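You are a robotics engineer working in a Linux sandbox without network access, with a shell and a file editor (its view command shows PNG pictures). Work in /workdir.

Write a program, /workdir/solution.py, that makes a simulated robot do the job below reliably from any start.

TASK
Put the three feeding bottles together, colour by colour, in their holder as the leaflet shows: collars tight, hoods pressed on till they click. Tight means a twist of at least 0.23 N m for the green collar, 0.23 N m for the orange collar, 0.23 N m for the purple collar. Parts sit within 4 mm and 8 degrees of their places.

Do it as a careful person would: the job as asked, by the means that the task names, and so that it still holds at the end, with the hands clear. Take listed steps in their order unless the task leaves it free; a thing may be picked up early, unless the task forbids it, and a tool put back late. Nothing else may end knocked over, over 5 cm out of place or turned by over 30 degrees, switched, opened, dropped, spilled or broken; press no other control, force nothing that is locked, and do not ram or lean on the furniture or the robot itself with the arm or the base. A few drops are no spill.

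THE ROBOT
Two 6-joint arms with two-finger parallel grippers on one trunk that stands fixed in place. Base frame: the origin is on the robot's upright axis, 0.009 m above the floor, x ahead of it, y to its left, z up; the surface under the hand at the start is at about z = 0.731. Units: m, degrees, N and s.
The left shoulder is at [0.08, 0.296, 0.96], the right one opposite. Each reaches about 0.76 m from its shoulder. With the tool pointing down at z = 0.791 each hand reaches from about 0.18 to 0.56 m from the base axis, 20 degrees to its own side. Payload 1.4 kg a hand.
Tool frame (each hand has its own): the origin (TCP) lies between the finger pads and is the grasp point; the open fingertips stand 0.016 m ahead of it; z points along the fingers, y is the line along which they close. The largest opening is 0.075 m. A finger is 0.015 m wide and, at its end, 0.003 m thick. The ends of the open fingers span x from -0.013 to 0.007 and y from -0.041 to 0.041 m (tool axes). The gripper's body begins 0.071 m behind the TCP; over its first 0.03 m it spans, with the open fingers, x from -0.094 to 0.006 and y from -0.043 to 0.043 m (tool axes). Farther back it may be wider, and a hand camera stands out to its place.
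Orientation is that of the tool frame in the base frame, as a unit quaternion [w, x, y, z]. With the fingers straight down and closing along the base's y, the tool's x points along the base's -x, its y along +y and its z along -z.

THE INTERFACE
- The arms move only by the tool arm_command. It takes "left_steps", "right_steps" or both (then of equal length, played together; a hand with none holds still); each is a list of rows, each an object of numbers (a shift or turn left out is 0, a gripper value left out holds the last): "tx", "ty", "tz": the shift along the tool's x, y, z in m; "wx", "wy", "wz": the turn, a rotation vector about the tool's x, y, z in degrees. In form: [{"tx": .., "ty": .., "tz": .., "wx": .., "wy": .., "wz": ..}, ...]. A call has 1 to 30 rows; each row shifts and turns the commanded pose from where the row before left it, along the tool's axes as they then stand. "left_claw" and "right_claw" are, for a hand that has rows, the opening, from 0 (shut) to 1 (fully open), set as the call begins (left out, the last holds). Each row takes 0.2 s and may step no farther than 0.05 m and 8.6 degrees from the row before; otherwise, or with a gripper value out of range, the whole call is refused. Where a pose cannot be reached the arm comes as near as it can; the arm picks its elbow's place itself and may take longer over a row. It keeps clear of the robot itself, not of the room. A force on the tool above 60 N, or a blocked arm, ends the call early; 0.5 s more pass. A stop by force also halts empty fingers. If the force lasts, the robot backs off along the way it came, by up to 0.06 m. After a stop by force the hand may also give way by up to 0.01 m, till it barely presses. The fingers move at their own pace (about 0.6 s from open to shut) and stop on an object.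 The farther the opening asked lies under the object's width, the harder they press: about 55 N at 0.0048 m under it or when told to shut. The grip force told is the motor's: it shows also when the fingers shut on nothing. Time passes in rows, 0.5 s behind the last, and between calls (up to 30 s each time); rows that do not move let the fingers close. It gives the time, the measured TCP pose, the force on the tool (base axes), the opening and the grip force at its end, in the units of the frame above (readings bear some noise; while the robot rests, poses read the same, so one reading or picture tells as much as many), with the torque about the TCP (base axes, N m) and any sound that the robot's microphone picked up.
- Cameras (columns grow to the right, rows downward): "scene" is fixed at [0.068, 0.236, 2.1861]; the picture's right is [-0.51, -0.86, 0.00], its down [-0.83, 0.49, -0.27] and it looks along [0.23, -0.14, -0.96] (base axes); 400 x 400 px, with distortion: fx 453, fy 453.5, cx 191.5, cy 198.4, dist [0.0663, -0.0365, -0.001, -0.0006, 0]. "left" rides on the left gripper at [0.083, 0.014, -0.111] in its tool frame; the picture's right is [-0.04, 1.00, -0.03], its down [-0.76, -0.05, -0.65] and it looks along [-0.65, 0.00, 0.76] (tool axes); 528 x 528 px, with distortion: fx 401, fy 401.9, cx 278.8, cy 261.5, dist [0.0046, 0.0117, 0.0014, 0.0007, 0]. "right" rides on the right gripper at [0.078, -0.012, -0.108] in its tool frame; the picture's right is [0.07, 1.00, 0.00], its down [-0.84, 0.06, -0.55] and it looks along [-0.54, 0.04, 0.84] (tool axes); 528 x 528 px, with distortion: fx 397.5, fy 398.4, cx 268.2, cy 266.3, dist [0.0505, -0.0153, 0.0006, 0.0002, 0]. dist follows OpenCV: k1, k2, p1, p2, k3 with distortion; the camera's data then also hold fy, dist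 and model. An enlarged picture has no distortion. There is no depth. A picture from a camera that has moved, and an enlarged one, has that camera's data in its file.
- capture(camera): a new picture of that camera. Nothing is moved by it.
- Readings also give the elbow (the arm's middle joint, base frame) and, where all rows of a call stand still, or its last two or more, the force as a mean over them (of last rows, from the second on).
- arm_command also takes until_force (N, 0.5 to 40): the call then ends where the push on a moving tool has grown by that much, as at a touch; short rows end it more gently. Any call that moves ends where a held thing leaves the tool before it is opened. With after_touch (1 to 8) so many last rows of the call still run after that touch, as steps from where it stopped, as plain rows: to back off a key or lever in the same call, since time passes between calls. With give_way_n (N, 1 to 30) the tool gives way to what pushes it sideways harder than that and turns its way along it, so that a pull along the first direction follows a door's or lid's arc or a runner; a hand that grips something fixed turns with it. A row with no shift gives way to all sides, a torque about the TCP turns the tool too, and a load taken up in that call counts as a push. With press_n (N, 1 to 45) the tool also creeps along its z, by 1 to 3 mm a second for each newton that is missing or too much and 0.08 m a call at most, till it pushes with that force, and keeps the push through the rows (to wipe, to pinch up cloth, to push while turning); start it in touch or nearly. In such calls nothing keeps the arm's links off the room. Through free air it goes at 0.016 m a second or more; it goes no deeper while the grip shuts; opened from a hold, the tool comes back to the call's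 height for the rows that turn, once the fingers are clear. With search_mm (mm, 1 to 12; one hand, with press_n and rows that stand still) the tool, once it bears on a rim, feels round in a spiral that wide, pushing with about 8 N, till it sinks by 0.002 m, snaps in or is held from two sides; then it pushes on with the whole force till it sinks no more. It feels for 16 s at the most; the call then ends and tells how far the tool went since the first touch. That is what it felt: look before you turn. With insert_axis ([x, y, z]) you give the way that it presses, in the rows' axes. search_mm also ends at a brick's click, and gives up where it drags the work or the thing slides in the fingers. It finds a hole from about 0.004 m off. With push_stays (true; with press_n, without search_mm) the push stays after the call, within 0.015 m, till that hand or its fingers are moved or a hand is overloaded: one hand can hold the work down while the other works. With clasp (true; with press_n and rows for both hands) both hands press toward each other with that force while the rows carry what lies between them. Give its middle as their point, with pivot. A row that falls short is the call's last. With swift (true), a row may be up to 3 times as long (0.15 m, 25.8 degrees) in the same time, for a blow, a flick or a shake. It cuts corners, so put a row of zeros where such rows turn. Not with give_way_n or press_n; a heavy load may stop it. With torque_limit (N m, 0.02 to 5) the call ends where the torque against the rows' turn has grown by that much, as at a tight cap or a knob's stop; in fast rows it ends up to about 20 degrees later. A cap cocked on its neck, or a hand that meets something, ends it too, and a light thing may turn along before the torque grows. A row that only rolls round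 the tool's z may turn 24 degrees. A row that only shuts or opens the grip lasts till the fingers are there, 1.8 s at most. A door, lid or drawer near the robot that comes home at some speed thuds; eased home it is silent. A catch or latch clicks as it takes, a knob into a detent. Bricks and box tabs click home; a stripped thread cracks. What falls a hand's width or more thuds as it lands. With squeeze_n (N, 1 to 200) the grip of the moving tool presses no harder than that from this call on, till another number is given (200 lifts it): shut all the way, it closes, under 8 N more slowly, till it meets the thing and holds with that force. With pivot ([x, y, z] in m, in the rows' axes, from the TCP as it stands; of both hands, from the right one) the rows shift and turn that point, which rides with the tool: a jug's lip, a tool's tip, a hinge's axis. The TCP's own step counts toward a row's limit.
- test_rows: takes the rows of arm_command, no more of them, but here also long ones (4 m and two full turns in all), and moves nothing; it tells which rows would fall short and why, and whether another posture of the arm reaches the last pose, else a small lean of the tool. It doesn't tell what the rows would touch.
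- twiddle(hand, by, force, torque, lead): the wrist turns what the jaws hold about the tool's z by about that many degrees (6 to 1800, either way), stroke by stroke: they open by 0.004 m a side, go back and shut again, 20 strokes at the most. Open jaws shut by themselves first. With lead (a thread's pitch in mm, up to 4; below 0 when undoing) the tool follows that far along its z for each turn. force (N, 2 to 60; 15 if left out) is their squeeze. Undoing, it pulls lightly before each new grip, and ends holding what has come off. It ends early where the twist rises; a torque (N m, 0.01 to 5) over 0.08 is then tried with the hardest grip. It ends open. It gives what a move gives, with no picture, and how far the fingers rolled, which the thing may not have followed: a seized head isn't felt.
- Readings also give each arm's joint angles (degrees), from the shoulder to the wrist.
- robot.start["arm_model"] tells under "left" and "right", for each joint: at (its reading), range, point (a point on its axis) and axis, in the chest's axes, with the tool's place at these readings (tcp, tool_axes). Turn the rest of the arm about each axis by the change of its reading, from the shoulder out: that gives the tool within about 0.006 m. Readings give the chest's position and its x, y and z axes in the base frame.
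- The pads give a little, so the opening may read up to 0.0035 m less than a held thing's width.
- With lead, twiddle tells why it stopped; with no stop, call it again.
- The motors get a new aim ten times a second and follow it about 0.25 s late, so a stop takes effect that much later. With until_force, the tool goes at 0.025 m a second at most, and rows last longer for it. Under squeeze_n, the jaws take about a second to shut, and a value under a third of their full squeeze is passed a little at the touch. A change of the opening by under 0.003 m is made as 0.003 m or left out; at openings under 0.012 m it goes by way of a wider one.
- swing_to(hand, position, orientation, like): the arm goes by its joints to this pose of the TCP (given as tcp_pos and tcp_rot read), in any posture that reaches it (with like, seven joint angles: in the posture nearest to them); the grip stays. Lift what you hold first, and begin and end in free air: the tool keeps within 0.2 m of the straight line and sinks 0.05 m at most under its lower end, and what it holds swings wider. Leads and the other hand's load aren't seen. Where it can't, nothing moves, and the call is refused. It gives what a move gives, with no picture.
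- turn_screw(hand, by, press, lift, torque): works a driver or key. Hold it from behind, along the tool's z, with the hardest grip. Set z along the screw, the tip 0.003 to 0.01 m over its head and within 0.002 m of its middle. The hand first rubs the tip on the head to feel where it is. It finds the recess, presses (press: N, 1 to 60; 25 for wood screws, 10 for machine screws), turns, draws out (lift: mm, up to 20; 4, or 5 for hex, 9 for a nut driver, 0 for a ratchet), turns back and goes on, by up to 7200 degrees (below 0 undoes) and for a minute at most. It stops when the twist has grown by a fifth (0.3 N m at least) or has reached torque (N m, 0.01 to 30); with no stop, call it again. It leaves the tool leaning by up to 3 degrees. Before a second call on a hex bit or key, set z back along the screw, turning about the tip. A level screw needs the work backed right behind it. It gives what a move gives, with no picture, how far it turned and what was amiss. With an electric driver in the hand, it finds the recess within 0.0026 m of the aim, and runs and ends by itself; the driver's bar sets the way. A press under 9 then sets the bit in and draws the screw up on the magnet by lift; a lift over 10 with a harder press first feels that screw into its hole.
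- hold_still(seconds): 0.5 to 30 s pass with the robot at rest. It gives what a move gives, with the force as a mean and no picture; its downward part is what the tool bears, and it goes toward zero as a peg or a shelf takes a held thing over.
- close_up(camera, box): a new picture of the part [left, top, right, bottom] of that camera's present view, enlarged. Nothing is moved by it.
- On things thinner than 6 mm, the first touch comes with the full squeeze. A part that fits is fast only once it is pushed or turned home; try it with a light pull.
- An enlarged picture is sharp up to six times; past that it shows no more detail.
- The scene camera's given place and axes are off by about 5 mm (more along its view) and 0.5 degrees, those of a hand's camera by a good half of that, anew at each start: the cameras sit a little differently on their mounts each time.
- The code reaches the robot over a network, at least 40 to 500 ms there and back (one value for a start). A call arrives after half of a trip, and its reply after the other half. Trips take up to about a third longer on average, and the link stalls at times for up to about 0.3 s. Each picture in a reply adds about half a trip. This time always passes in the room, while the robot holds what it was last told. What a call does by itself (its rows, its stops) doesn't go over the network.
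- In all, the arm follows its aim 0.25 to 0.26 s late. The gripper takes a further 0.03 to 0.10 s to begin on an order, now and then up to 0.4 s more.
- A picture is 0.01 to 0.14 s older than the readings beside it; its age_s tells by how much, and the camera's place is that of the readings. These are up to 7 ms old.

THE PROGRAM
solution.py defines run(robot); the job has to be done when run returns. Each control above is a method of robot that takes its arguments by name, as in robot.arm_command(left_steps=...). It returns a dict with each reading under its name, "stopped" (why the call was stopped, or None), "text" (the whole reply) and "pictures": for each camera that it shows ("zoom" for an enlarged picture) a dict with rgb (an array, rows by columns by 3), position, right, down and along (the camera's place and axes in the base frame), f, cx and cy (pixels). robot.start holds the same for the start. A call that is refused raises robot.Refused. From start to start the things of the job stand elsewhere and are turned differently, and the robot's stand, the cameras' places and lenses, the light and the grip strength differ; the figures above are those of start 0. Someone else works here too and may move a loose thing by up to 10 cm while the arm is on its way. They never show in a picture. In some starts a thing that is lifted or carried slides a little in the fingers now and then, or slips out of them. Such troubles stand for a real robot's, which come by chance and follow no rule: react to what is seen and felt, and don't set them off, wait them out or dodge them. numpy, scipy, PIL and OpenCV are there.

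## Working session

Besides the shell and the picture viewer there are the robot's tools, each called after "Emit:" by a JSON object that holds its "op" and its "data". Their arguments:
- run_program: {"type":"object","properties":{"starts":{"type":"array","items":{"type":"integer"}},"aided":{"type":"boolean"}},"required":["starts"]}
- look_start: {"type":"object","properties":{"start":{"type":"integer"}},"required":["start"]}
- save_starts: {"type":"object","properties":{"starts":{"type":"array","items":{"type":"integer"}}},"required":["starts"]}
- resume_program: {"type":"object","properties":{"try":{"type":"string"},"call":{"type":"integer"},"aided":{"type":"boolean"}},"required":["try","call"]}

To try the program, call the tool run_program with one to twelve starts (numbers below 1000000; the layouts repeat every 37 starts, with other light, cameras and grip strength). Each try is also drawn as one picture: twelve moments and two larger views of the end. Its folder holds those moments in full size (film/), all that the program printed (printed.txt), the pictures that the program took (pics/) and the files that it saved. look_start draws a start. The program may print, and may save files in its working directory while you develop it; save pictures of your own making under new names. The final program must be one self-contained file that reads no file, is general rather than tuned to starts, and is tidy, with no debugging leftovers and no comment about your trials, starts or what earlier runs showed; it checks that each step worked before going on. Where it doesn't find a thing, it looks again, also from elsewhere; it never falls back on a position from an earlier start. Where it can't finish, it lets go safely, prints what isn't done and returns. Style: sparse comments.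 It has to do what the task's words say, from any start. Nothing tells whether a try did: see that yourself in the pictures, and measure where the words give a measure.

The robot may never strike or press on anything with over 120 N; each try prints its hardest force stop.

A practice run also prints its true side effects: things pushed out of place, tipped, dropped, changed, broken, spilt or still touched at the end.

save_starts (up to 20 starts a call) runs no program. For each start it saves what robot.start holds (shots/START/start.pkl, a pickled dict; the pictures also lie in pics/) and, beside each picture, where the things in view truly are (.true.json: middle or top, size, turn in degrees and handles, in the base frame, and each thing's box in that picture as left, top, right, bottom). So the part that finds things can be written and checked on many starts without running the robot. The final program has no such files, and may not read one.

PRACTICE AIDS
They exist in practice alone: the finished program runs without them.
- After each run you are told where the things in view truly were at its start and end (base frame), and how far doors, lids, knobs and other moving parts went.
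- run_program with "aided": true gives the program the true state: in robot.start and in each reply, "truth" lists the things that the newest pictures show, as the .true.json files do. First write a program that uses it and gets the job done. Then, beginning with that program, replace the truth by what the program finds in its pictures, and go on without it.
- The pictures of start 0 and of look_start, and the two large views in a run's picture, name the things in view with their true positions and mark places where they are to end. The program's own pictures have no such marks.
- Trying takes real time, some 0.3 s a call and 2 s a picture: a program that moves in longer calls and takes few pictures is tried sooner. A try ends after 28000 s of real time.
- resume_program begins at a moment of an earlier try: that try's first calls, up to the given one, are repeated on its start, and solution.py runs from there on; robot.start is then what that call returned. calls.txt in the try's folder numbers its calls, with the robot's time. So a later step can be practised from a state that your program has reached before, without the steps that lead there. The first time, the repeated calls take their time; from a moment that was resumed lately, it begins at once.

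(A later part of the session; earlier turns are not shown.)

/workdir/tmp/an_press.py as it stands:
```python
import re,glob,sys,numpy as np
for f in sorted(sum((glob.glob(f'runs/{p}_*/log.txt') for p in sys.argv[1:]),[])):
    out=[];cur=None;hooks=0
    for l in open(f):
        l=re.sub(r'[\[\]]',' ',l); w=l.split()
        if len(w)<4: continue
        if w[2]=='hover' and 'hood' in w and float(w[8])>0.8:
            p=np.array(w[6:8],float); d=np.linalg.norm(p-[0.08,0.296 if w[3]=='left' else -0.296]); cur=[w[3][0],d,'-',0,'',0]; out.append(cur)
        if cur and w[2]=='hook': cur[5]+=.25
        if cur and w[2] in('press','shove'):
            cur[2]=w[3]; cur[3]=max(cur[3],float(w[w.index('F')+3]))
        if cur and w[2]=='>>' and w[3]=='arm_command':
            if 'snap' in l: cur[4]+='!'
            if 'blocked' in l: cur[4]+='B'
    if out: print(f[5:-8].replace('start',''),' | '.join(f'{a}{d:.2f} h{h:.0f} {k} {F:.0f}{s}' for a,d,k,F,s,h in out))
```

```bash
cd /workdir; cat src/e_look.py
```

```text
# ---------------------------------------------------------------- looking and getting about

# Bearing, distance and turn of the looks that cover an arm's side of the table.
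OUTLOOK = ((0, 0.3, 0), (-40, 0.38, 0), (-5, 0.45, 0), (-10, 0.2, 0), (-45, 0.55, 0), (30, 0.27, 0), (-40, 0.22, 0),
           (15, 0.5, 0), (5, 0.22, 60), (-20, 0.6, 0), (0, 0.42, 45), (-30, 0.45, -45), (25, 0.42, -45),
           (-25, 0.3, 45), (40, 0.45, 0))


class Load:
    """A thing in a hand, and its pose T in the tool frame."""

    def __init__(self, thing, T):
        self.thing, self.T = thing, T


class Cell:
    """The two arms in their surroundings."""

    def __init__(self, robot):
        self.robot, self.world = robot, World()
        self.arms = self.left, self.right = Arm(robot, "left"), Arm(robot, "right")
        self.left.partner, self.right.partner = self.right, self.left
        self.troubles, self.dice = 0, np.random.default_rng(0)
        self.parts = {kind: [Thing(kind, "cream" if kind == "nipple" else c) for c in COLOURS]
                      for kind in ("ring",) + KINDS}
        self.stacks = [[ring] for ring in self.parts["ring"]]

    def whim(self, count=None):
        """A random extra cost, so that a step that has failed is tried in another way."""
        return 2 * max(self.troubles - 1, 0) * self.dice.random(count)

    def balls(self, arm, T, opening, load=None):
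        own = hand_balls(opening)
        if load:
            shape, s = load.thing.shape, self.world.scale
            rim = [(shape.radius * np.cos(a), shape.radius * np.sin(a), z) for a in np.arange(8) * np.pi / 4
                   for z in (0, shape.height / 2)] + [(0, 0, 0)]
            own = np.vstack([own, np.c_[apply(load.T, np.array(rim) * s), np.full(len(rim), 0.002)]])
        X = own[:, :3] @ np.swapaxes(T[..., :3, :3], -1, -2) + T[..., None, :3, 3]
        hand = np.concatenate([X, np.broadcast_to(own[:, 3:], X.shape[:-1] + (1,))], -1)
        return np.concatenate([hand, arm_balls(arm.base, inverse(arm.base, T))], -2)

    def clearance(self, arm, T, opening=OPEN, ignore=(), load=None):
        """The room round the arm; that to the beam under the shoulders counts as the robot reckons it."""
        q = np.median(arm.cal.joints(T).reshape(-1, 6), 0)
        reckoned = self.balls(arm, T @ inv(arm.cal.tool(q)) @ arm.tcp(q), opening, load)
        return np.minimum(gaps(self.world, self.balls(arm, T, opening, load), ignore),
                          box_gap(reckoned[..., :3], *BEAM) - reckoned[..., 3]).min(-1)

    def routes(self, arm, goal):
        """Joint paths to a posture, the direct one first, then over higher and nearer ways."""
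        def lifted(q, up, back):
            for share in (1, 0.7, 0.4, 0.2):
                T = arm.tcp(q)
                T[:3, 3] += share * (UP * up - back * np.r_[np.cos(q[0]), np.sin(q[0]), 0])
                via = inverse(arm.base, T)
                if slack(via) > -12 * DEG:
                    return np.clip(via, LOW, HIGH)
            return q

        yield arm.eased(arm.aim, goal)
        for up, back in ((0.04, 0), (0.08, 0.01), (0.12, 0.03), (0.1, 0.1), (0.18, 0.08), (0.24, 0.14)):
            stops = [arm.aim, lifted(arm.aim, up, back), lifted(goal, up, back), goal]
            yield [q for a, b in zip(stops, stops[1:]) for q in arm.eased(a, b)]

    def go(self, arm, T, opening=None, ignore=()):
        """Takes the tool through free air to the true pose T."""
        rated = []
        for path in self.routes(arm, arm.cal.joints(T) - arm.droop):
            poses = np.array([arm.cal.tool(q) for q in path])
            gap = self.clearance(arm, poses, max(opening or 0, arm.opening), ignore, arm.load)
            ends = [gap[i] - 0.003 + 0.15 * np.linalg.norm(poses[:, :2, 3] - poses[i, :2, 3], axis=1) for i in (0, -1)]
            spare = (gap - np.minimum(np.minimum(*ends), 0.03)).min()
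            if spare >= 0 and arm.allowed(path):
                return arm.travel(path, opening=opening)
            if spare < 0 < gap[2:].min(initial=1):
                rated.append((spare, path))
        for _, path in sorted(rated, key=lambda r: -r[0]):
            if arm.allowed(path):
                log('tight route', _)  #DEV
                return arm.travel(path, opening=opening)
        raise Trouble(f"no free way for the {arm.name} arm")

    def park(self, arm):
        heading = arm.side * 35 * DEG
        T = pose(arm.base + rot(UP * heading) @ [0.24, 0, 0.06], attitude(heading, 10 * DEG))
        if np.linalg.norm(arm.tool[:3, 3] - T[:3, 3]) > 0.05:
            self.go(arm, T)

    def snap(self, arm):
        view = View(self.world, arm.cal, self.robot.capture(camera=arm.name)["pictures"][arm.name], arm.opening,
                    arm.load)
        if arm.opening > 0.07 and len(arm.cal.tips) < 12:
            arm.cal.note_fingertips(*view.picture.fingertips(arm.cal.given_mount, arm.opening))
        return view

    def look(self, arm, reach=10):
        world, view = self.world, self.snap(arm)
        world.register(view, reach)
        if world.surveyed:
            seen = {t.place for t in view.matches}
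            groups = [[t for t in world.things if t.place is place]
                      for place in dict.fromkeys(t.place for t in view.missed) if place not in seen]
            if sum(world.recapture(view, group) for group in groups):
                world.register(view, reach)
            del world.views[world.surveyed:-24]
        arm.read, arm.play = view.read, view.play.x
        show(view)  #DEV
        return view

    def viewpoint(self, arm, point, distance, turn=0, tilt=15, roll=0):
        """A tool pose whose camera shows the point, as near to the wished distance and attitude as can be."""
        bearing = np.arctan2(*(point - arm.base)[1::-1])
        wishes = np.array([(d, a, b, c) for d in (1, 0.85, 0.7, 1.25, 1.6) for a in range(-90, 91, 15)
                           for b in range(-15, 51, 5) for c in {roll, roll / 2, 0}])
        mount = arm.cal.mount
        sight = mount[:3, :3] @ unit(np.array([0, -0.3, 1]))
        T = np.array([pose(point, attitude(bearing + a * DEG, b * DEG, c * DEG))
                      @ pose(-mount[:3, 3] - sight * d * distance) for d, a, b, c in wishes])
        low = (self.balls(arm, T, OPEN) @ [0, 0, 1, -1]).min(-1) - self.world.height(TRAY)
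        ok = (slack(arm.cal.joints(T)) > 2 * DEG) & (self.clearance(arm, T, load=arm.load) > 0.035)
        ok &= low > (0.15 if self.world.bench is not None else np.where(np.hypot(T[:, 0, 3], T[:, 1, 3]) > 0.5, 0.31, 0.2))
        if not ok.any():
            raise Trouble(f"the {arm.name} camera can't be brought to look there")
        cost = (((wishes - [1, turn, tilt, roll]) / [0.15, 30, 15, 40]) ** 2).sum(1)
        return T[np.argmin(np.where(ok, cost, np.inf))]

    def visit(self, arm, *wish, **more):
        try:
            self.go(arm, self.viewpoint(arm, *wish, **more), None if arm.load else OPEN)
        except Trouble as trouble:
            log('visit', trouble)  #DEV
            return False
        return True

    def lost(self, things):
        return [t for t in things if t not in self.world.things]

    def sightings(self, view, things):
        found = []
        for thing in {str(t): t for t in things}.values():
            level = HOLDER if thing.kind == "ring" else TRAY
            found += [(thing, view, match, level) for match in self.world.sweep(view, thing, thing.colour, level)]
        return found

    def adopt(self, sightings, things):
        """Enters the likeliest sighting of each lost thing into the map."""
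        world = self.world
        spots = [view.standing(t.shape, apply(match.T, t.shape.middle), level)[:3, 3] for t, view, match, level in sightings]
        support = [match.quality + 0.04 * min(3, sum(str(t) == str(like) and flat(p, spot) < 0.02 and m.quality > 0.58
                                                     for (t, _, m, _), p in zip(sightings, spots)))
                   for (like, _, match, _), spot in zip(sightings, spots)]
        used = []
        for i in np.argsort(support)[::-1]:
            like, view, match, level = sightings[i]
            thing = next((t for t in self.lost(things) if str(t) == str(like)), None)
            apart = all(flat(t.p, spots[i]) > 0.8 * (t.shape.radius + like.shape.radius) for t in world.things)
            if thing and apart and support[i] > 0.73 and self.within_reach(spots[i]) and not view.explains(like, match):
                world.put(thing, pose(spots[i]), level, 1.0)
                view.matches[thing] = match
                used.append(i)
                log('adopt', thing, thing.p, match.quality, support[i])  #DEV
        sightings[:] = [s for i, s in enumerate(sightings) if i not in used]
        world.adjust(3, 5)
        return bool(used)

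    def unseen(self, views, centre, spread):
        """The place about a centre of which the views have shown least."""
        offsets = np.mgrid[-3:3:25j, -3:3:25j].reshape(2, -1).T
        grid = np.c_[centre[:2] + offsets * spread, np.full(len(offsets), self.world.height(TRAY) + 0.02)]
        chance = np.exp(-0.5 * (offsets ** 2).sum(1)) * self.within_reach(grid)
        for view in views:
            chance *= np.where(view.shows(grid), 0.2, 1)
        return grid[np.argmax(gaussian_filter(chance.reshape(25, 25), 0.15 / spread, mode="constant"))]

    def within_reach(self, points):
        near = np.min([np.linalg.norm((points - arm.base)[..., :2], axis=-1) for arm in self.arms], 0) < 0.72
        return near & (points[..., 0] > 0.12) & (leaflet_gap(self.world, points) > -0.04)

    def outlook(self, arm, things, views):
        """Where to look next, and from which side: all over the arm's side, and beside the like of what is missing."""
        for i, (bearing, far, turn) in enumerate(OUTLOOK):
            yield np.r_[(arm.base + rot(UP * bearing * arm.side * DEG) @ [far, 0, 0])[:2], self.world.height(TRAY)], turn
            for kind in sorted({t.kind for t in self.lost(things)}) * (i % 2):
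                fellows = [t.p for t in self.world.things if t.kind == kind]
                if fellows and self.lost(self.parts[kind]):
                    yield self.unseen(views, np.mean(fellows, 0), 0.08), 30 * (i % 3 - 1)

    def scan(self, arm, things):
        """Looks about till each of the things has been seen from two places."""
        world, views, sightings = self.world, [], []
        for point, turn in self.outlook(arm, things, views):
            unsure = [t for t in things if sum(t in v.matches for v in views) < 2]
            if not self.lost(things):
                if not unsure:
                    return
                point, turn = unsure[0].middle, 30 * (len(views) % 3 - 1)
            if not self.visit(arm, point, 0.45 if self.lost(things) else 0.35, turn, 0):
                continue
            views.append(self.look(arm, 16 if any(v.matches for v in world.views if v.cal is arm.cal) else 40))
            for thing in world.things:
                if sum((thing in v.missed) - (thing in v.matches) for v in world.views) >= 0:
                    log('doubt', thing)  #DEV
                    world.forget(thing)
            sightings += self.sightings(views[-1], self.lost(things))
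            if self.adopt(sightings, things):
                for view in views:
                    world.register(view, 16)
            if not self.lost(self.parts["ring"]):
                centre = self.parts["ring"][1].p
                world.bench = pose(centre, rot(UP * 0.7 * np.arctan2(centre[1], centre[0])))

    def guess(self, things):
        """Supposes what hasn't been found yet to be among its like, so that the search for it starts there."""
        for thing in self.lost(things):
            fellows = [t.p for t in self.world.things if t.kind == thing.kind]
            if not fellows:
                raise Trouble(f"no {thing.kind} can be found")
            thing.place = Unknown(np.mean(fellows, 0), [1.0] * 3)

    def calibrate(self, arm, things):
        """Looks at known things in very different postures, which brings out the arm's errors."""
        wishes = ((0.3, 45, 20, 0), (0.28, -45, 25, 0), (0.26, 0, 5, -60), (0.28, 0, 10, 60), (0.25, 0, 40, 0))
        for wish, group in zip(wishes, [things] * 3 + [self.parts["ring"]] * 2):
            if self.visit(arm, np.mean([t.middle for t in group], 0), *wish):
                self.look(arm, 16)
        for view in [v for v in self.world.views if v.cal is arm.cal]:
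            self.world.register(view)

    def survey(self):
        world, parts = self.world, self.parts
        for arm in self.arms:
            arm.anchor()
        for arm, things in ((self.left, parts["bottle"] + parts["nipple"]), (self.right, parts["collar"] + parts["hood"])):
            self.park(arm.partner)
            self.scan(arm, parts["ring"] + things)
            self.guess(parts["ring"] + parts["bottle"] + parts["nipple"] + things)
            self.calibrate(arm, things)
        if self.lost(parts["ring"]):
            raise Trouble("the holder can't be found")
        rows = {kind: np.mean([t.p for t in parts[kind]], 0) for kind in KINDS}
        left, right = (np.median([t.p for t in parts[kind]], 0) for kind in ("nipple", "collar"))
        world.bench = pose(parts["ring"][1].p, rot(UP * np.arctan2(right[0] - left[0], left[1] - right[1])))
        self.aisle = (left + right) / 2
        self.tray_places = [(rows["bottle"] + rows["nipple"]) / 2, (rows["collar"] + rows["hood"]) / 2, *rows.values()]
        world.surveyed = len(world.views)

    def sight(self, arm, things):
        """Whether one of the things is seen in its place, from here or else from farther off."""
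        if any(t in self.world.views[-1].matches for t in things):
            return True
        back = arm.tool
        seen = self.visit(arm, things[-1].middle, 0.26) and set(things) & set(self.look(arm).matches)
        if seen:
            self.go(arm, back)
        return bool(seen)

    def viewer(self, point):
        """The free arm that is best placed to look at a point; the other one makes way."""
        arm = min(self.arms, key=lambda a: bool(a.load) + abs(flat(point, a.base) - 0.35))
        self.park(arm.partner)
        return arm

    def likeliest(self, view, thing, T, riders):
        """The best match for a thing near a pose, also if it leans or is upside down."""
        shape, middle = thing.shape, apply(T, thing.shape.middle)
        others = [(rider, view.seen(pose(UP * rise) @ T)) for rider, rise in riders] + view.others()

        def tried(lean, toward):
            guess = view.seen(turned(T, T[:3, :3] @ rot(UP * toward * DEG) @ [lean * DEG, 0, 0], middle))
            match = view.picture.find(shape, thing.colour, guess, 50, others, 0.15)
            return view.picture.fit(shape, thing.colour, match.T, others, 0.15)

        best = tried(0, 0)
        if best.quality < 0.8 and thing.kind != "ring":
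            leans = [(lean, a) for lean, step in ((18, 60), (38, 45), (180, 360)) for a in range(0, 360, step)]
            rival = max((tried(*lean) for lean in leans), key=lambda m: m.quality * min(1, m.shown / 0.5))
            best = rival if rival.quality > best.quality + 0.12 else best
        return best

    def examine(self, arm, thing, T, riders):
        """Checks a sighting from close by and enters the thing into the map if it holds."""
        world, shape, sights = self.world, thing.shape, []
        for turn, tilt in ((-40, 10), (40, 10), (0, 35), (0, -5)):
            if len(sights) == 2 or not self.visit(arm, apply(T, shape.middle), 0.24, turn, tilt):
                continue
            view = self.look(arm)
            match = self.likeliest(view, thing, T, riders)
            log('examine', thing, match.quality, match.shown, view.placed(match.T)[:3, 3], view.placed(match.T)[:3, 2])  #DEV
            if match.quality > 0.55 and match.shown > 0.25:
                sights.append((view, match))
                T = view.placed(match.T)
            elif match.shown > 0.6 and match.quality < 0.4 and not sights:
                break
        if len(sights) < 2:
            return False
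        twin = all(m.quality < 0.65 and v.explains(thing, m, 0.7) for v, m in sights)
        axis = unit(sum(v.placed(m.T)[:3, 2] * m.shown for v, m in sights))
        world.put(thing, pose(T[:3, 3], np.eye(3) if axis[2] > np.cos(5 * DEG) else rot(swing(UP, axis))), None, 0.02)
        for view, match in sights:
            own = view.placed(match.T)[:3, :3]
            match.X = match.X @ (thing.R.T @ rot(swing(own[:, 2], thing.R[:, 2])) @ own).T
            view.matches[thing] = match
        world.adjust(3, 5)
        log('examined', thing, thing.p, thing.R[:, 2], [m.miss for _, m in sights], (thing.p[2] - world.height(TRAY)) * 1000); brief(thing.kind[-6:])  #DEV
        twin |= any(np.linalg.norm(t.middle - thing.middle) < 0.02 for t in world.things
                    if t is not thing and (t.colour == thing.colour or t.kind in ("hood", "bottle", CLOSED)))
        aloft = thing.middle[2] - shape.depth(thing.R) - world.height(TRAY)
        propped = any(flat(t.middle, thing.middle) < 0.065 for t in world.things if t is not thing)
        if twin or max(m.miss for _, m in sights) > 2 or not -0.015 < aloft < (0.16 if propped else 0.015):
            world.forget(thing)
            return False
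        level = min((TRAY, TABLE, HOLDER), key=lambda z: abs(world.height(z) - thing.p[2]))
        if thing.R[2, 2] == 1 and abs(world.height(level) - thing.p[2]) < 0.003:
            thing.level = level
        return True

    def hunt(self, thing, riders=()):
        """Searches for a thing that has been moved or has fallen, outward from where it last was."""
        world, last = self.world, np.r_[thing.middle[:2], self.world.height(TRAY) + 0.03]
        if thing.level == HOLDER and self.examine(self.viewer(last), thing, thing.T, riders):
            return
        fallen = [rot(UP * a * DEG) @ rot([0, thing.lying * DEG, 0]) for a in range(0, 360, 30)] + [rot([0, np.pi, 0])]
        level, postures = (HOLDER, [[np.eye(3)]]) if thing.kind == "ring" else (TRAY, [[np.eye(3)], fallen])
        views = []
        for i in range(16):
            point = self.unseen(views, last, 0.03 + 0.01 * i) if i else last
            arm = self.viewer(point)
            if not self.visit(arm, point, 0.36, (0, 50, -50)[i % 3], -10 * (i % 4 > 0)):
                continue
            view = self.look(arm)
            views.append(view)
            for attitudes in postures:
                for key in (thing.colour, None):
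                    matches = world.sweep(view, thing, key, level, attitudes, riders)
                    log('hunt', thing, len(attitudes), key, [(round(float(m.quality), 2), view.placed(m.T)[:3, 3]) for m in matches])  #DEV
                    poses = [view.placed(match.T) for match in sorted(matches, key=lambda m: -m.quality)]
                    if any(self.examine(arm, thing, T, riders) for T in poses[:2] if self.within_reach(T[:3, 3])):
                        return
            brief(thing.kind[-6:])  #DEV
        raise Trouble(f"the {thing} can't be found")
```

```bash
cd /workdir; cat src/d_arm.py; cat tmp/ed.py; cat tmp/toys.sh
```

```text
# ---------------------------------------------------------------- moving an arm

OPEN = 0.075
PAD = np.array([0.0, 0.0, 0.008])
STIFFNESS = np.array([80.0, 80, 80, 10, 10, 10])
SHAKE = np.array([0.7, 0.75, -1.2, 1.1, -1.1, -1.1]) * DEG
FADE = np.linspace(2.7, 1.4, 9)
SPARE = np.array([20, 5, 13, 1.5, 2.5, 2.5]) * DEG


class Arm:
    """Drives one arm along joint paths and keeps track of where it is aimed."""

    def __init__(self, robot, name):
        self.robot, self.name, self.side = robot, name, 1 if name == "left" else -1
        start = robot.start
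        points = start["arm_model"][name]["point"]
        self.base = np.r_[points[0][:2], points[1][2]] + start["chest position"]
        self.note(start)
        self.cal = Calibration(self.base, inv(self.tcp(self.read)) @ camera_pose(start["pictures"][name]))
        self.aim, self.sent = self.read, self.tcp(self.read)
        self.droop, self.play = np.array([0, 0.1, 0.1, 0.1, 0, 0]) * DEG, np.zeros(6)
        self.partner, self.load, self.clicked = None, None, False

    def tcp(self, q):
        return chain(self.base, q)[0]

    def note(self, reply):
        w, x, y, z = reply[self.name + "_tcp_rot"]
        self.read = inverse(self.base, pose(reply[self.name + "_tcp_pos"], Rotation.from_quat([x, y, z, w]).as_matrix()))
        self.opening = reply[self.name + "_gripper_width"]
        self.force, self.moment = np.array(reply[self.name + "_force"]), np.array(reply[self.name + "_moment"])
        self.reply = reply
        return reply

    @property
    def tool(self):
        return self.cal.tool(self.read + self.play)

    def aim_for(self, T, force=np.zeros(3), at=np.zeros(3)):
        """The joint aim at which the soft arm truly has the pose T while it exerts a force at a point."""
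        q = self.cal.joints(T) - self.play
        wrench = np.r_[force, np.cross(at - T[:3, 3], force)]
        return q - self.droop + jacobian(self.base, q + self.cal.offsets(q)).T @ wrench / STIFFNESS

    def pressing(self, T, force, most=0.21):
        """The aim for pressing down with the pads at T: as hard as asked, or as the soft joints allow."""
        at = T[:3, 3]
        lever = (at - chain(self.base, self.cal.joints(T))[1][3]) * [1, 1, 0]
        way = unit(lever) * np.clip(3 * (np.linalg.norm(lever) - 0.04), 0, 0.14) - UP
        give = np.linalg.norm((self.tcp(self.aim_for(T, force * way, at)) - self.tcp(self.aim_for(T)))[:3, 3])
        return self.aim_for(T, force * way * min(1, most / give), apply(T, PAD))

    def ramp(self, q, rows):
        return [self.aim + (q - self.aim) * (i + 1) / rows for i in range(rows)]

    def rows(self, path):
        """Rows for a path, rounded as the robot takes them, and the pose that they end in."""
        T, steps = self.sent, []
        for q in path:
            D = inv(T) @ self.tcp(q)
            steps.append(np.r_[D[:3, 3].round(4), (rotvec(D[:3, :3]) / DEG).round(2)])
            T = T @ pose(steps[-1][:3], rot(steps[-1][3:] * DEG))
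        long = (np.linalg.norm(np.reshape(steps, (-1, 2, 3)), axis=2) > [0.049, 8.5]).any()
        rows = [dict(zip(("tx", "ty", "tz", "wx", "wy", "wz"), map(float, s))) for s in steps]
        return {self.name + "_steps": rows}, {"swift": True} if long else {}, T

    def allowed(self, path):
        picks = np.unique(np.linspace(0, len(path) - 1, 30).round().astype(int))
        return "fall short" not in self.robot.test_rows(**self.rows([path[i] for i in picks])[0])["text"]

    def follow(self, path, opening=None, **options):
        if opening is not None:
            options[self.name + "_claw"] = float(np.clip(opening / OPEN, 0, 1))
        path = np.clip(path, LOW - SPARE, HIGH + SPARE)
        for i in range(0, len(path), 30):
            rows, pace, end = self.rows(path[i:i + 30])
            try:
                reply = self.partner.note(self.note(self.robot.arm_command(**rows, **pace, **options)))
            except self.robot.Refused as refusal:
                raise Trouble(f"a move was refused ({refusal})") from None
            self.aim, self.sent = path[i:i + 30][-1], end
            sounds = " ".join(line for line in reply["text"].split("\n") if line.startswith("heard"))
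            self.clicked |= "snap" in sounds or "click" in sounds
            if reply["stopped"] or "out of reach" in reply["text"]:
                self.anchor()
                self.partner.anchor()
                if self.load and "left the tool" in reply["text"]:
                    raise Trouble(f"the {self.load.thing} slipped out of the {self.name} hand")
                raise Trouble(f"the {self.name} arm was stopped ({reply['stopped'] or 'out of reach'})")
        return reply

    def anchor(self):
        """Makes the aim known again by setting it to where the arm is."""
        self.aim, self.sent = self.read, self.tcp(self.read)
        x, y, z, w = Rotation.from_matrix(self.sent[:3, :3]).as_quat()
        with suppress(self.robot.Refused):
            self.note(self.robot.swing_to(hand=self.name, position=self.sent[:3, 3].tolist(), orientation=[w, x, y, z]))

    def eased(self, a, b, pace=1.0):
        """A joint path from a to b that starts and ends gently."""
        twist = jacobian(self.base, (a + b) / 2) @ (b - a)
        need = max(np.linalg.norm(twist[:3]) / 0.03, np.linalg.norm(twist[3:]) / (5.3 * DEG), np.abs(b - a).max() / (8 * DEG))
        n = int(need / pace) + 2
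        return [a + (b - a) * (1 - np.cos(np.pi * i / n)) / 2 for i in range(1, n + 1)]

    def travel(self, path, **options):
        self.play = self.play * np.exp(-(np.linalg.norm(path[-1] - self.aim) / (60 * DEG)) ** 2)
        self.follow(path, **options)

    def friction(self, q):
        """About how far each joint's aim must lead before the joint follows."""
        return SHAKE + np.eye(6)[1] * abs(gravity_torque(self.base, q)[1]) * 0.09 * DEG

    def shaken(self, path):
        """Wiggles each joint along the path and fades out at its end, so that friction doesn't hold it aside."""
        size, sizes = self.friction(path[-1]), np.r_[[2.5] * len(path), FADE, 0]
        return [q + size * k * (-1) ** i for i, (q, k) in enumerate(zip(path + path[-1:] * 10, sizes))]

    def glide(self, T, step=0.004, **options):
        """Goes straight and exactly to the true pose T."""
        A = self.cal.tool(self.aim + self.droop + self.play)
        way, w = T[:3, 3] - A[:3, 3], rotvec(T[:3, :3] @ A[:3, :3].T)
        n = min(int(max(np.linalg.norm(way) / step, np.linalg.norm(w) / (2 * DEG))) + 1, 20)
        self.follow(self.shaken([self.aim_for(pose(A[:3, 3] + way * i / n, rot(w * i / n) @ A[:3, :3]))
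                                 for i in range(1, n + 1)]), **options)

    def settle(self, T, tolerance=0.0012, tries=14, point=PAD, weights=np.diag([1, 1, 0.6])):
        """Comes to rest at T, unless the hand lands on something, and learns how far the joints droop."""
        droop, heights = self.droop, []
        for i in range(tries):
            error = apply(self.tool, point) - apply(T, point)
            heights.append(error[2])
            if np.linalg.norm(weights @ error) < tolerance * (0.85 + 0.15 * i):
                break
            if i > 2 and min(heights[-4:]) > 0.002 and np.ptp(heights[-4:]) < 0.0008:
                self.droop = droop
                return self.relax()
            self.glide(T)
            self.droop = np.clip(0.7 * self.droop + 0.3 * (self.read - self.aim), -0.4 * DEG, 0.5 * DEG)
            log('settle', weights @ (apply(self.tool, point) - apply(T, point)) * 1000, (self.read - self.aim) / DEG)  #DEV

    def stoop(self, T, point, height):
        """Comes lightly down on T by the shoulder alone, while friction holds the other joints where they settled.

        Gives how far a point in the tool frame stays above its goal."""
        q, shoulder, goal = self.cal.joints(T), np.eye(6)[1] * DEG, apply(T, point)
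        way = apply(self.cal.tool(q - shoulder), point) - apply(self.cal.tool(q), point)
        above = self.cal.tool(q - shoulder * height / way[2])
        self.glide(above)
        self.settle(above, 0.001, 10, point, np.eye(3) - np.outer(way / way[2] - 0.15 * UP, UP))
        was = apply(self.tool, point)
        for i, beyond in enumerate((-0.002, 0.0005, 0.001) + (0.0015,) * 5):
            now = apply(self.tool, point)
            left, skids, was = now[2] - goal[2], flat(now, was) > 0.0008 + was[2] - now[2], now
            spare = (1.65 * self.friction(q) - self.aim + self.read)[1] / DEG
            if left < (0.001 if i < 3 else 0.002) or spare < 0.1 or skids and i > 2:
                break
            path = self.ramp(self.aim + shoulder * min((left + beyond) / way[2], spare + 0.2), int(left / 0.003) + 2)
            self.follow(path + path[-1:])
            log('stoop', (apply(self.tool, point) - goal) * 1000, (self.aim - self.read) / DEG, self.force)  #DEV
        return apply(self.tool, point)[2] - goal[2]

    def relax(self):
        self.follow(self.ramp(self.read - self.droop, 3))

    def jaws(self, opening, squeeze=200):
        self.follow([self.aim] * 2, opening, squeeze_n=squeeze)


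# ---------------------------------------------------------------- keeping clear

FINGER_BALLS = np.array([(4, 13, 3), (-4, 13, 3), (4, 0, 6), (-15, 0, 6), (2, -18, 11), (-15, -18, 11),
                         (-33, -18, 11), (0, -36, 17), (-25, -36, 17), (-50, -36, 15), (-3, -55, 23),
                         (-30, -55, 23), (-58, -55, 23), (-85, -58, 22)]) / 1000
BODY_BALLS = np.array([(x, y, -85, 21) for x in (-10, -44, -78) for y in (-32, 0, 32)]
                      + [(-44, 0, -120, 36), (-44, 0, -166, 45), (15, 0, -118, 12), (38, 0, -118, 14),
                         (60, 0, -118, 16), (88, 0, -115, 25)]) / 1000


def hand_balls(opening):
    x, z, thick = FINGER_BALLS.T
    return np.vstack([np.c_[x, side * (opening + thick) / 2, z, thick / 2] for side in (1, -1)] + [BODY_BALLS])


def arm_balls(base, q):
    """Balls round the forearm and wrist for one or many postures."""
    yaw, upper, fore, wrist = np.moveaxis(np.cumsum((q - ZERO)[..., :4] * [0, 1, 1, 1], -1) + q[..., :1] * [1, 0, 0, 0], -1, 0)

    def link(x, z, pitch):
        r = x * np.cos(pitch) + z * np.sin(pitch)
        return np.stack([r * np.cos(yaw), r * np.sin(yaw), z * np.cos(pitch) - x * np.sin(pitch), 0 * r], -1)

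    elbow = np.r_[base, 0.045] + link(LINKS[1, 0], 0, 0 * yaw) + link(0, LINKS[2, 2], upper)
    reach = link(LINKS[3, 0], LINKS[3, 2], fore)
    return np.stack([elbow + reach * k / 4 for k in range(5)] + [elbow + reach + link(0.06, -0.074, wrist)], -2)


def leaflet_gap(world, X):
    """How far points are from the space behind the holder in which the leaflet stands."""
    if world.bench is None:
        return 1.0
    ahead, aside, up = np.moveaxis(apply(inv(world.bench), X), -1, 0)
    return np.max([(0.13 + 0.5 * up - ahead) * 0.9, np.abs(aside) - 0.25, up - 0.28], 0)


def gaps(world, balls, ignore=()):
    """How far each ball (x, y, z, radius) is from the trays, the things and the leaflet."""
    X, s = balls[..., :3], world.scale
    gap = X[..., 2] - world.height(TRAY) - np.where(balls[..., 3] > 0.006, 0.012, -0.008)
    for t in world.things:
        if t not in ignore:
            x = apply(inv(t.T), X)
            rz = np.stack([np.hypot(x[..., 0], x[..., 1]), x[..., 2]], -1)
            gap = np.minimum(gap, box_gap(rz, [-1, 0], [t.shape.radius * s, t.shape.height * s]))
    return np.minimum(gap, leaflet_gap(world, X)) - balls[..., 3]


import sys
def sub(f, a, b, n=1):
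    p='/workdir/src/'+f+('' if f.endswith('.py') else '.py') if '/' not in f else f
    s=open(p).read()
    assert s.count(a)>=1, ('missing', f, a[:60])
    assert n==0 or s.count(a)==n, ('count', s.count(a), f, a[:60])
    open(p,'w').write(s.replace(a,b))
def between(f, a, b, new):
    p='/workdir/src/'+f+('' if f.endswith('.py') else '.py') if '/' not in f else f
    s=open(p).read()
    assert s.count(a)==1, ('start', s.count(a), a)
    i=s.index(a); j=s.index(b,i+1) if b else len(s)
    open(p,'w').write(s[:i]+new+s[j:])
#!/bin/bash
# each line of stdin: args
xargs -P2 -L1 bash -c 'env $( [ "$1" = LOOSE ] && echo LOOSE=60 ) timeout 900 python3 dev/toy.py $0 $( [ "$1" = LOOSE ] || echo "$@" ) 2>&1 | grep -v ": done" | tail -6 | cut -c1-220'
```

```bash
cd /workdir; cat src/c_world.py
```

```text
# ---------------------------------------------------------------- the map and the arms' true geometry

TRAY, TABLE, HOLDER = 0.0, -0.004, 0.0043
PLAY = np.array([0.2, 0.1, 0.08, 0.12, 0.15, 0.12]) * DEG
BEAM = np.array([[-0.2, -0.435, 0.795], [0.168, 0.435, 0.853]])


def box_gap(X, low, high):
    d = np.maximum(low - X, X - high)
    return np.linalg.norm(np.maximum(d, 0), axis=-1) + np.minimum(d.max(-1), 0)


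class Unknown:
    """Numbers to be estimated, with the spread of their prior."""

    def __init__(self, value, spread):
        self.x = np.array(value, float)
        self.prior, self.spread = self.x.copy(), np.array(spread, float)


class Thing:
    """A part or a ring of the holder. With a level it stands upright; a ring and its parts share one place."""

    def __init__(self, kind, colour):
        self.kind, self.colour, self.fast = kind, colour, False
        self.place, self.rise, self.R, self.level = None, 0.0, np.eye(3), None

    def __str__(self):
        return self.kind if self.kind == "nipple" else f"{self.colour} {self.kind}"

    @property
    def shape(self):
        return SHAPES[self.kind]

    @property
    def lying(self):
        """How far it leans when it lies on its side, in degrees."""
        return 113 if self.kind == "nipple" else 90

    @property
    def p(self):
        return self.place.x + UP * self.rise

    @property
    def T(self):
        return pose(self.p, self.R)

    @property
    def middle(self):
        return apply(self.T, self.shape.middle)


class Calibration:
    """How an arm truly stands at given readings: joint offsets, base shift and turn, sag and camera mount."""

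    def __init__(self, base, mount):
        self.base, self.given_mount, self.tips, self.casts = base, mount, [], []
        self.error = Unknown(np.zeros(20), np.r_[np.array([1, 1, 1.5, 3, 3, 3]) * DEG, [0.01] * 3,
                                                 np.array([0.4, 1.2, 0.2]) * DEG, np.array([0.04, 0.25]) * DEG,
                                                 [0.003] * 3, [0.4 * DEG] * 3])
        self.error.x[12:14] = self.error.prior[12:14] = np.array([0.05, 0.45]) * DEG

    def note_fingertips(self, shift, sure):
        if sure > 0.8 and np.abs(shift).max() < 0.012:
            self.tips.append(shift)
            self.error.prior[14:17] = np.median(self.tips, 0)
            self.error.spread[14:17] = 0.0006 if len(self.tips) > 2 else 0.002

    @property
    def mount(self):
        return pose(self.error.x[14:17], rot(self.error.x[17:20])) @ self.given_mount

    @property
    def stand(self):
        return pose(self.error.x[6:9]) @ turned(np.eye(4), self.error.x[9:12], self.base)

    def loads(self, q):
        return gravity_torque(self.base, q)[:, None] * np.repeat(np.eye(2), 3, 0)

    def offsets(self, q):
        return self.error.x[:6] + self.loads(q) @ self.error.x[12:14]

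    def tool(self, q):
        return self.stand @ chain(self.base, q + self.offsets(q))[0]

    def joints(self, T):
        """The readings at which the tool truly has the pose T (or each of many similar poses)."""
        q = inverse(self.base, inv(self.stand) @ T)
        return q - self.offsets(np.median(q.reshape(-1, 6), 0))

    def camera(self, q):
        """The camera's pose, and its shift and turn (own axes) by the errors and by the joints' play."""
        tool, points, axes = chain(self.base, q + self.offsets(q))
        C = tool @ self.mount

        def turn(axes, points):
            return np.c_[np.cross(axes, C[:3, 3] - points) @ C[:3, :3], axes @ C[:3, :3]].T

        def shift(axes):
            return np.c_[axes @ C[:3, :3], 0 * axes].T

        joints, own = turn(axes, points), tool[:3, :3].T
        return self.stand @ C, np.hstack([joints, shift(np.eye(3)), turn(np.eye(3), self.base),
                                          joints @ self.loads(q), shift(own), turn(own, tool[:3, 3]), joints])


class View:
    """A picture with the posture that it was taken in and the landmarks matched in it."""

    def __init__(self, world, cal, pic, opening, load):
        self.world, self.cal, self.load = world, cal, load
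        self.read = inverse(cal.base, camera_pose(pic) @ inv(cal.given_mount))
        cal.casts.append(colour_cast(pic["rgb"]))
        self.picture = Picture(pic, cal.mount, opening, np.median(cal.casts[:12], 0))
        self.play = Unknown(np.zeros(6), PLAY)
        self.matches, self.missed = {}, []

    @property
    def tool(self):
        return self.cal.tool(self.read + self.play.x)

    @property
    def camera(self):
        return self.tool @ self.cal.mount

    def seen(self, T):
        T = inv(self.camera) @ T
        return pose(T[:3, 3] / self.world.scale, T[:3, :3])

    def placed(self, T):
        return self.camera @ pose(T[:3, 3] * self.world.scale, T[:3, :3])

    def on_level(self, x, z):
        """Where the line of sight through x meets the height z."""
        C = self.camera
        d = C[:3, :3] @ unit(x)
        return C[:3, 3] + d * (z - C[2, 3]) / min(d[2], -0.05)

    def standing(self, shape, x, level, R=np.eye(3)):
        """The pose of a shape that rests on a level, if its middle is seen toward x."""
        s = self.world.scale
        return pose(self.on_level(x, self.world.height(level) + shape.depth(R) * s) - R @ shape.middle * s, R)

    def others(self, but=None):
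        held = [(self.load.thing.shape, self.tool @ self.load.T)] if self.load and self.load.thing is not but else []
        return [(shape, self.seen(T)) for shape, T in [(t.shape, t.T) for t in self.world.things if t is not but] + held]

    def past_beam(self, points):
        """Whether the lines of sight pass the beam under the robot's shoulders."""
        return box_gap(np.linspace(self.camera[:3, 3], points, 30), *BEAM).min(0) > 0.012

    def shows(self, points):
        x = apply(inv(self.camera), points) / self.world.scale
        within = np.abs(self.picture.project(x) / self.picture.size - 0.5).max(1) < 0.46
        return within & (np.linalg.norm(x, axis=1) < 0.6) & self.picture.open_to(x, self.others()) & self.past_beam(points)

    def explains(self, like, match, share=1.0):
        """Whether the colour of a match belongs to another thing that is known."""
        sight = unit(apply(match.T, like.shape.painted.mean(0)))
        alike = [t for t in self.world.things if t.colour == like.colour or (like.kind, t.kind) == ("nipple", CLOSED)]
        return any(np.linalg.norm(np.cross(sight, apply(self.seen(t.T), t.shape.painted)), axis=1).min()
                   < share * t.shape.radius for t in alike)


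class World:
    def __init__(self):
        self.common = Unknown([1.0, 0.745], [0.06, 0.02])
        self.things, self.views = [], []
        self.bench, self.surveyed = None, 0

    @property
    def scale(self):
        return self.common.x[0]

    def height(self, level):
        return self.common.x[1] + level * self.scale

    def remove(self, thing):
        """Takes a thing off the map; the views so far keep it as it stood."""
        former = copy.copy(thing)
        for view in self.views:
            if thing in view.matches:
                view.matches[former] = view.matches.pop(thing)
        self.things = [t for t in self.things if t is not thing]

    def forget(self, thing):
        """Strikes out a thing that was seen by mistake."""
        for view in self.views:
            view.matches.pop(thing, None)
            view.missed = [t for t in view.missed if t is not thing]
        self.remove(thing)

    def put(self, thing, T, level=None, spread=0.002):
        self.remove(thing)
        thing.place, thing.rise, thing.level = Unknown(T[:3, 3], [spread] * 3), 0.0, level
        thing.R = T[:3, :3] if level is None else np.eye(3)
        self.things.append(thing)

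    def mount(self, thing, ring, rise):
        self.put(thing, ring.T, HOLDER)
        thing.place, thing.rise = ring.place, rise

    def loosen(self, things):
        """Frees things that may have shifted a little from the views so far."""
        for place in dict.fromkeys(t.place for t in things):
            fresh = Unknown(place.x, [0.003] * 3)
            for thing in [t for t in self.things if t.place is place]:
                self.remove(thing)
                thing.place = fresh
                self.things.append(thing)

    def adjust(self, rounds=2, tolerance=1.0):
        """Bundle adjustment of the landmarks, the scale and both arms over all views."""
        levels = {t.place: t.level for v in self.views for t in v.matches}
        unknowns = [self.common, *dict.fromkeys(v.cal.error for v in self.views), *levels,
                    *(v.play for v in self.views)]
        ends = np.cumsum([len(u.x) for u in unknowns])
        index = {u: np.arange(e - len(u.x), e) for u, e in zip(unknowns, ends)}
        for _ in range(rounds):
            H = np.diag(np.concatenate([u.spread ** -2 for u in unknowns]))
            g = np.concatenate([(u.x - u.prior) / u.spread ** 2 for u in unknowns])
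            for place, level in levels.items():
                if level is None:
                    continue
                i = np.r_[index[place][2], 0, 1]
                J = np.array([1, -level, -1]) / 0.0003
                r = (place.x[2] - self.height(level)) / 0.0003
                w = 1 / (1 + (r / 4 / tolerance) ** 2)
                H[np.ix_(i, i)] += w * np.outer(J, J)
                g[i] += w * J * r
            for v in self.views:
                C, moves = v.cal.camera(v.read + v.play.x)
                for t, match in v.matches.items():
                    T = inv(C) @ t.T
                    T[:3, 3] /= self.scale
                    r, J = v.picture.misses(match, T)
                    match.miss = np.sqrt(np.average(r * r, weights=match.w))
                    Hm, gm = normal_equations(J, r, match.w)
                    D = np.zeros((6, 30))
                    D[:3, :26] = np.cross(T[:3, 3], moves[3:].T).T - moves[:3] / self.scale
                    D[3:, :26] = -moves[3:]
                    D[:3, 26:] = np.c_[C[:3, :3].T, -T[:3, 3]] / self.scale
                    i = np.r_[index[v.cal.error], index[v.play], index[t.place], 0]
                    w = 0.5 / (1 + (match.miss / tolerance) ** 2)
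                    H[np.ix_(i, i)] += w * D.T @ Hm @ D
                    g[i] += w * D.T @ gm
            step = np.linalg.solve(H, g)
            for u in unknowns:
                u.x = u.x - step[index[u]]

    def register(self, view, reach=10):
        """Matches the landmarks where they are expected in a view and adjusts everything to it."""
        picture, things, others = view.picture, self.things, view.others()
        marks = [i for i, t in enumerate(things) if picture.visible(*others[i])[-1] > 0.25]
        if marks:
            total = sum(picture.scores(things[i].shape, things[i].colour, others[i][1], reach,
                                       others[:i] + others[i + 1:]) for i in marks)
            by = 2 * (np.array(cv2.minMaxLoc(cv2.GaussianBlur(total, (0, 0), reach / 12))[3]) - reach)
            turn = picture.shift(np.mean([unit(others[i][1][:3, 3]) for i in marks], 0), by * (total.max() > 0.03))
            others[:len(things)] = [(shape, turn @ T) for shape, T in others[:len(things)]]
        fits = {things[i]: picture.fit(things[i].shape, things[i].colour, others[i][1], others[:i] + others[i + 1:],
                                       reaches=(reach / 2, 3, 2, 2)) for i in marks}
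        view.fits = fits  #DEV
        matches = {t: m for t, m in fits.items() if m.quality > 0.5 and m.quality * m.shown > 0.15}
        filled = {t.place for t in matches if t.kind != "ring"}
        matches = {t: m for t, m in matches.items() if t.kind != "ring" or t.place not in filled}
        if view not in self.views:
            self.views.append(view)
        view.matches = matches
        self.adjust(1, 5)
        self.adjust(2)
        shifted = [t for t, m in matches.items() if m.miss > 0.9 and m.quality > 0.7]
        if shifted and self.surveyed:
            view.matches = {}
            self.loosen(shifted)
            view.matches = matches
            self.adjust(1, 5)
            self.adjust(2)
        for v in self.views:
            v.matches = {t: m for t, m in v.matches.items() if m.miss < 1.5}
        view.missed = [t for t, m in fits.items() if m.quality < 0.45 and m.shown > 0.5 and view.past_beam(t.middle)]

    def recapture(self, view, things):
        """Follows things that share a place to where a view shows them, if that is close by."""
        picture, shifts = view.picture, []
        for t in things:
            T, middle = view.seen(t.T), apply(t.T, t.shape.middle * self.scale)
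            reach = min(40, int(4 / np.linalg.norm(T[:3, 3])))
            shifts += [view.on_level(apply(G, t.shape.middle), middle[2]) - middle for key in (t.colour, None)
                       for score, G in picture.peaks(t.shape, key, T, reach, view.others(t)) if score > 0.05]
        place, start = things[0].place, things[0].place.x

        def quality(shift):
            place.x = start + shift
            fits = [picture.fit(t.shape, t.colour, view.seen(t.T), view.others(t)) for t in things]
            place.x = start
            return max(m.quality * min(1, m.shown / 0.4) for m in fits)

        best, shift = max(((quality(s), s) for s in shifts if np.linalg.norm(s) < 0.025), key=lambda r: r[0],
                          default=(0, 0))
        log('recapture', things[-1], best, shift * 1000)  #DEV
        if best > 0.6:
            self.loosen(things)
            things[0].place.x = things[0].place.prior = start + shift
        return best > 0.6

    def sweep(self, view, thing, key, level, attitudes=(np.eye(3),), riders=()):
        """Searches a whole view for a thing; riders are shapes that stand on it, with their heights."""
        picture, shape, peaks, taken, found = view.picture, thing.shape, [], [], []
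        grid = np.array([(u, v) for u in range(44, picture.size[0], 88) for v in range(44, picture.size[1], 88)])
        for T in (view.standing(shape, ray, level, R) for ray in picture.rays(grid) for R in attitudes):
            if flat(T[:3, 3], view.camera[:3, 3]) < 0.6:
                peaks += picture.peaks(shape, key, view.seen(T), 28, count=3)
        for score, T in sorted(peaks, key=lambda p: -p[0]):
            if score < 0.06 or len(taken) == 7 + 2 * len(attitudes):
                break
            if view.explains(thing, Match(T), 0.5):
                continue
            T = view.standing(shape, apply(T, shape.middle), level, view.placed(T)[:3, :3])
            if all(flat(T[:3, 3], S[:3, 3]) > 0.012 or T[:3, 2] @ S[:3, 2] < 0.99 for S in taken):
                taken.append(T)
                others = [(rider, view.seen(pose(UP * rise) @ T)) for rider, rise in riders] + view.others()
                match = picture.fit(shape, thing.colour, view.seen(T), others, 0.04 if abs(T[2, 2]) > 0.99 else 0.2)
                T = view.standing(shape, apply(match.T, shape.middle), level, T[:3, :3])
                size = np.linalg.norm(view.seen(T)[:3, 3]) / np.linalg.norm(match.T[:3, 3])
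                if match.quality > 0.5 and match.shown > (0.3 if riders else 0.5) and 0.85 < size < 1.17:
                    found.append(match)
        return [match for match in found if not view.explains(thing, match, 0.7)]
```

```bash
cd /workdir; cat src/a_geometry.py; sed -n 284,297p src/f_job.py; grep -n "missed" src/*.py dev/hooks.py dev/*.py | head -30
```

```text
"""Assembles three feeding bottles in their holder: bottles, nipples, collars, hoods."""
import copy
from collections import namedtuple
from contextlib import suppress

import cv2
import numpy as np
from scipy.ndimage import gaussian_filter, gaussian_filter1d, uniform_filter1d
from scipy.spatial.transform import Rotation

DEG = np.pi / 180
UP = np.array([0.0, 0.0, 1.0])
COLOURS = ("green", "orange", "purple")
KINDS = ("bottle", "nipple", "collar", "hood")
CLOSED = "closed bottle"


class Trouble(Exception):
    """A step did not work."""


# ---------------------------------------------------------------- geometry

def unit(v):
    return v / np.maximum(np.linalg.norm(v, axis=-1, keepdims=True), 1e-12)


def rot(v):
    return cv2.Rodrigues(np.asarray(v, float))[0]


def rotvec(R):
    return Rotation.from_matrix(R).as_rotvec()


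def pose(p=(0, 0, 0), R=np.eye(3)):
    T = np.eye(4)
    T[:3, :3], T[:3, 3] = R, p
    return T


def inv(T):
    return pose(-T[:3, :3].T @ T[:3, 3], T[:3, :3].T)


def apply(T, X):
    return np.asarray(X) @ T[:3, :3].T + T[:3, 3]


def turned(T, w, about):
    """T turned by the rotation vector w about a point."""
    return pose(about - rot(w) @ about, rot(w)) @ T


def swing(a, b):
    """The shortest rotation vector that takes direction a to b."""
    c = np.cross(a, b)
    n = np.linalg.norm(c)
    if n < 1e-9:
        return np.zeros(3) if a @ b > 0 else np.pi * unit(np.cross(a, [1, 0.3, 0]))
    return c / n * np.arctan2(n, a @ b)


def flat(a, b):
    return np.hypot(a[0] - b[0], a[1] - b[1])


# ---------------------------------------------------------------- kinematics

FLIP = np.diag([-1.0, 1.0, -1.0])
LINKS = np.array([[0, 0, 0], [0.02, 0, 0], [0, 0, 0.264], [0.245, 0, 0.06], [0, 0, -0.074], [0, 0, 0]])
AXES = np.eye(3)[[2, 1, 1, 1, 0, 2]]
ZERO = np.array([0, 0, 90, 90, 0, 0]) * DEG
TOOL = pose([-0.044, 0, -0.1663], FLIP)
LOW = np.array([-120, -60, 35, -85, -85, -115]) * DEG
HIGH = np.array([120, 110, 160, 86, 85, 115]) * DEG


def chain(base, q):
    """The tool pose, and a point and the direction of each joint's axis."""
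    T, points, axes = pose(base), [], []
    for link, axis, angle in zip(LINKS, AXES, q - ZERO):
        T = T @ pose(link, rot(axis * angle))
        points.append(T[:3, 3])
        axes.append(T[:3, :3] @ axis)
    return T @ TOOL, np.array(points), np.array(axes)


def inverse(base, T):
    """Joint angles for one or many tool poses."""
    W = T @ inv(TOOL)
    x, y, z = np.moveaxis(W[..., :3, 3] - base, -1, 0)
    yaw = np.arctan2(y, x)
    c, s = np.cos(yaw)[..., None], np.sin(yaw)[..., None]
    out, side = c * W[..., 0, :3] + s * W[..., 1, :3], c * W[..., 1, :3] - s * W[..., 0, :3]
    pitch = np.arctan2(out[..., 2], W[..., 2, 2])
    r = np.hypot(x, y) - LINKS[1, 0] - LINKS[4, 2] * np.sin(pitch)
    z = z - LINKS[4, 2] * np.cos(pitch)
    a, b = LINKS[2, 2], np.linalg.norm(LINKS[3])
    bend = np.arccos(np.clip((r * r + z * z - a * a - b * b) / (2 * a * b), -1, 1))
    shoulder = np.arctan2(r, z) - np.arctan2(b * np.sin(bend), a + b * np.cos(bend))
    elbow = bend + np.arctan2(LINKS[3, 2], LINKS[3, 0])
    return np.stack([yaw, shoulder, elbow, pitch + np.pi - shoulder - elbow,
                     -np.arcsin(np.clip(side[..., 2], -1, 1)), np.arctan2(side[..., 0], side[..., 1])], -1)


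def slack(q):
    return np.minimum(q - LOW, HIGH - q).min(-1)


def jacobian(base, q):
    T, points, axes = chain(base, q)
    return np.vstack([np.cross(axes, T[:3, 3] - points).T, axes.T])


def gravity_torque(base, q):
    T, points, axes = chain(base, q)
    centres = np.vstack([(points[:-1] + points[1:]) / 2, apply(T, [-0.035, 0, -0.095])])
    weights = np.triu(np.ones((6, 6))) * [0, 12, 9, 4.5, 4, 6]
    return -np.cross(axes, weights @ centres - weights.sum(1)[:, None] * points)[:, 2]


def attitude(heading, tilt, roll=0.0):
    """Fingers down, leaning forward by tilt toward the heading; they close level if roll is 0."""
    return rot(UP * heading) @ rot([0, -tilt, 0]) @ FLIP @ rot(UP * roll)


        self.set_down(arm, end, None)
        self.hunt(thing)


# ---------------------------------------------------------------- the job

STEPS = ("its bottle isn't in the holder", "its nipple isn't on", "its collar isn't on", "its collar isn't tight",
         "its collar isn't screwed down", "its hood isn't on", "its hood hasn't clicked")


def stage(stack):
    top = stack[-1]
    return {"ring": 0, "bottle": 1, "nipple": 2, "collar": 4, CLOSED: 3 + 2 * top.fast, "hood": 6 + top.fast}[top.kind]

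src/c_world.py:116:        self.matches, self.missed = {}, []
src/c_world.py:190:            view.missed = [t for t in view.missed if t is not thing]
src/c_world.py:281:        view.missed = [t for t, m in fits.items() if m.quality < 0.45 and m.shown > 0.5 and view.past_beam(t.middle)]
src/e_look.py:103:                      for place in dict.fromkeys(t.place for t in view.missed) if place not in seen]
src/e_look.py:202:                if sum((thing in v.missed) - (thing in v.matches) for v in world.views) >= 0:
src/f_job.py:121:        if thing in self.look(arm).missed:
```

```bash
cd /workdir; python3 tmp/an_press.py 044 046 | cut -c1-200 | tail -90; grep -h "TROUBLE" runs/044_*/printed.txt runs/046_*/printed.txt | cut -c1-200 | head -40
```

```text
044_0 l0.45 h1 32 25! | r0.58 h1 32 24! | r0.53 h2 - 0 | l0.51 h1 40 33!
044_15 l0.49 h1 16 13! | r0.59 h1 16 14! | r0.56 h1 16 14!
044_17 l0.47 h1 16 12! | r0.60 h1 24 21! | r0.57 h1 24 21!
044_23 r0.48 h1 32 28! | r0.40 h1 48 40! | r0.33 h1 48 40!
044_3 r0.58 h1 16 16! | r0.54 h1 16 13! | r0.51 h1 24 20!
044_34 r0.58 h1 0.26 30!B | r0.54 h1 40 33B | l0.50 h1 40 34!B | l0.54 h0 - 0 | l0.53 h0 - 0
044_35 r0.61 h1 0.26 24! | r0.55 h1 32 25! | r0.51 h1 32 25!
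044_5 r0.41 h1 48 42! | r0.36 h1 48 35! | r0.32 h1 0.26 36!
046_1 r0.47 h1 48 40! | r0.42 h1 48 42! | r0.38 h1 48 39!
046_11 l0.36 h1 24 18! | l0.39 h1 24 19! | l0.42 h1 16 10!
046_13 l0.36 h1 16 12! | l0.39 h1 24 22! | r0.51 h1 10 9!
046_14 l0.34 h1 0.38 24BBBBBB | r0.54 h1 0.26 32! | r0.50 h1 48 38! | l0.34 h0 - 0 | l0.35 h0 - 0 | l0.35 h1 0.26 42!
046_16 l0.47 h1 0.26 29!B | r0.60 h1 0.3 25! | r0.54 h1 0.26 37!
046_2 l0.49 h1 16 12! | r0.60 h1 16 13! | r0.54 h1 16 13!
046_21 r0.48 h1 24 19! | r0.43 h1 16 12! | r0.39 h1 - 0!
046_28 l0.29 h2 - 0 | l0.29 h2 - 0 | l0.29 h1 16 12! | l0.33 h1 16 12! | r0.51 h1 16 14!
046_34 r0.58 h1 0.26 29!B | r0.55 h1 48 34!B | r0.52 h1 40 38!
046_4 r0.61 h1 0.38 25BB | l0.42 h1 24 19! | r0.55 h1 24 21! | r0.51 h2 24 20!
046_6 r0.55 h1 24 20! | r0.50 h1 24 20! | r0.45 h1 32 25!
046_8 r0.60 h1 16 13! | r0.55 h1 24 20! | r0.50 h1 24 20!
```

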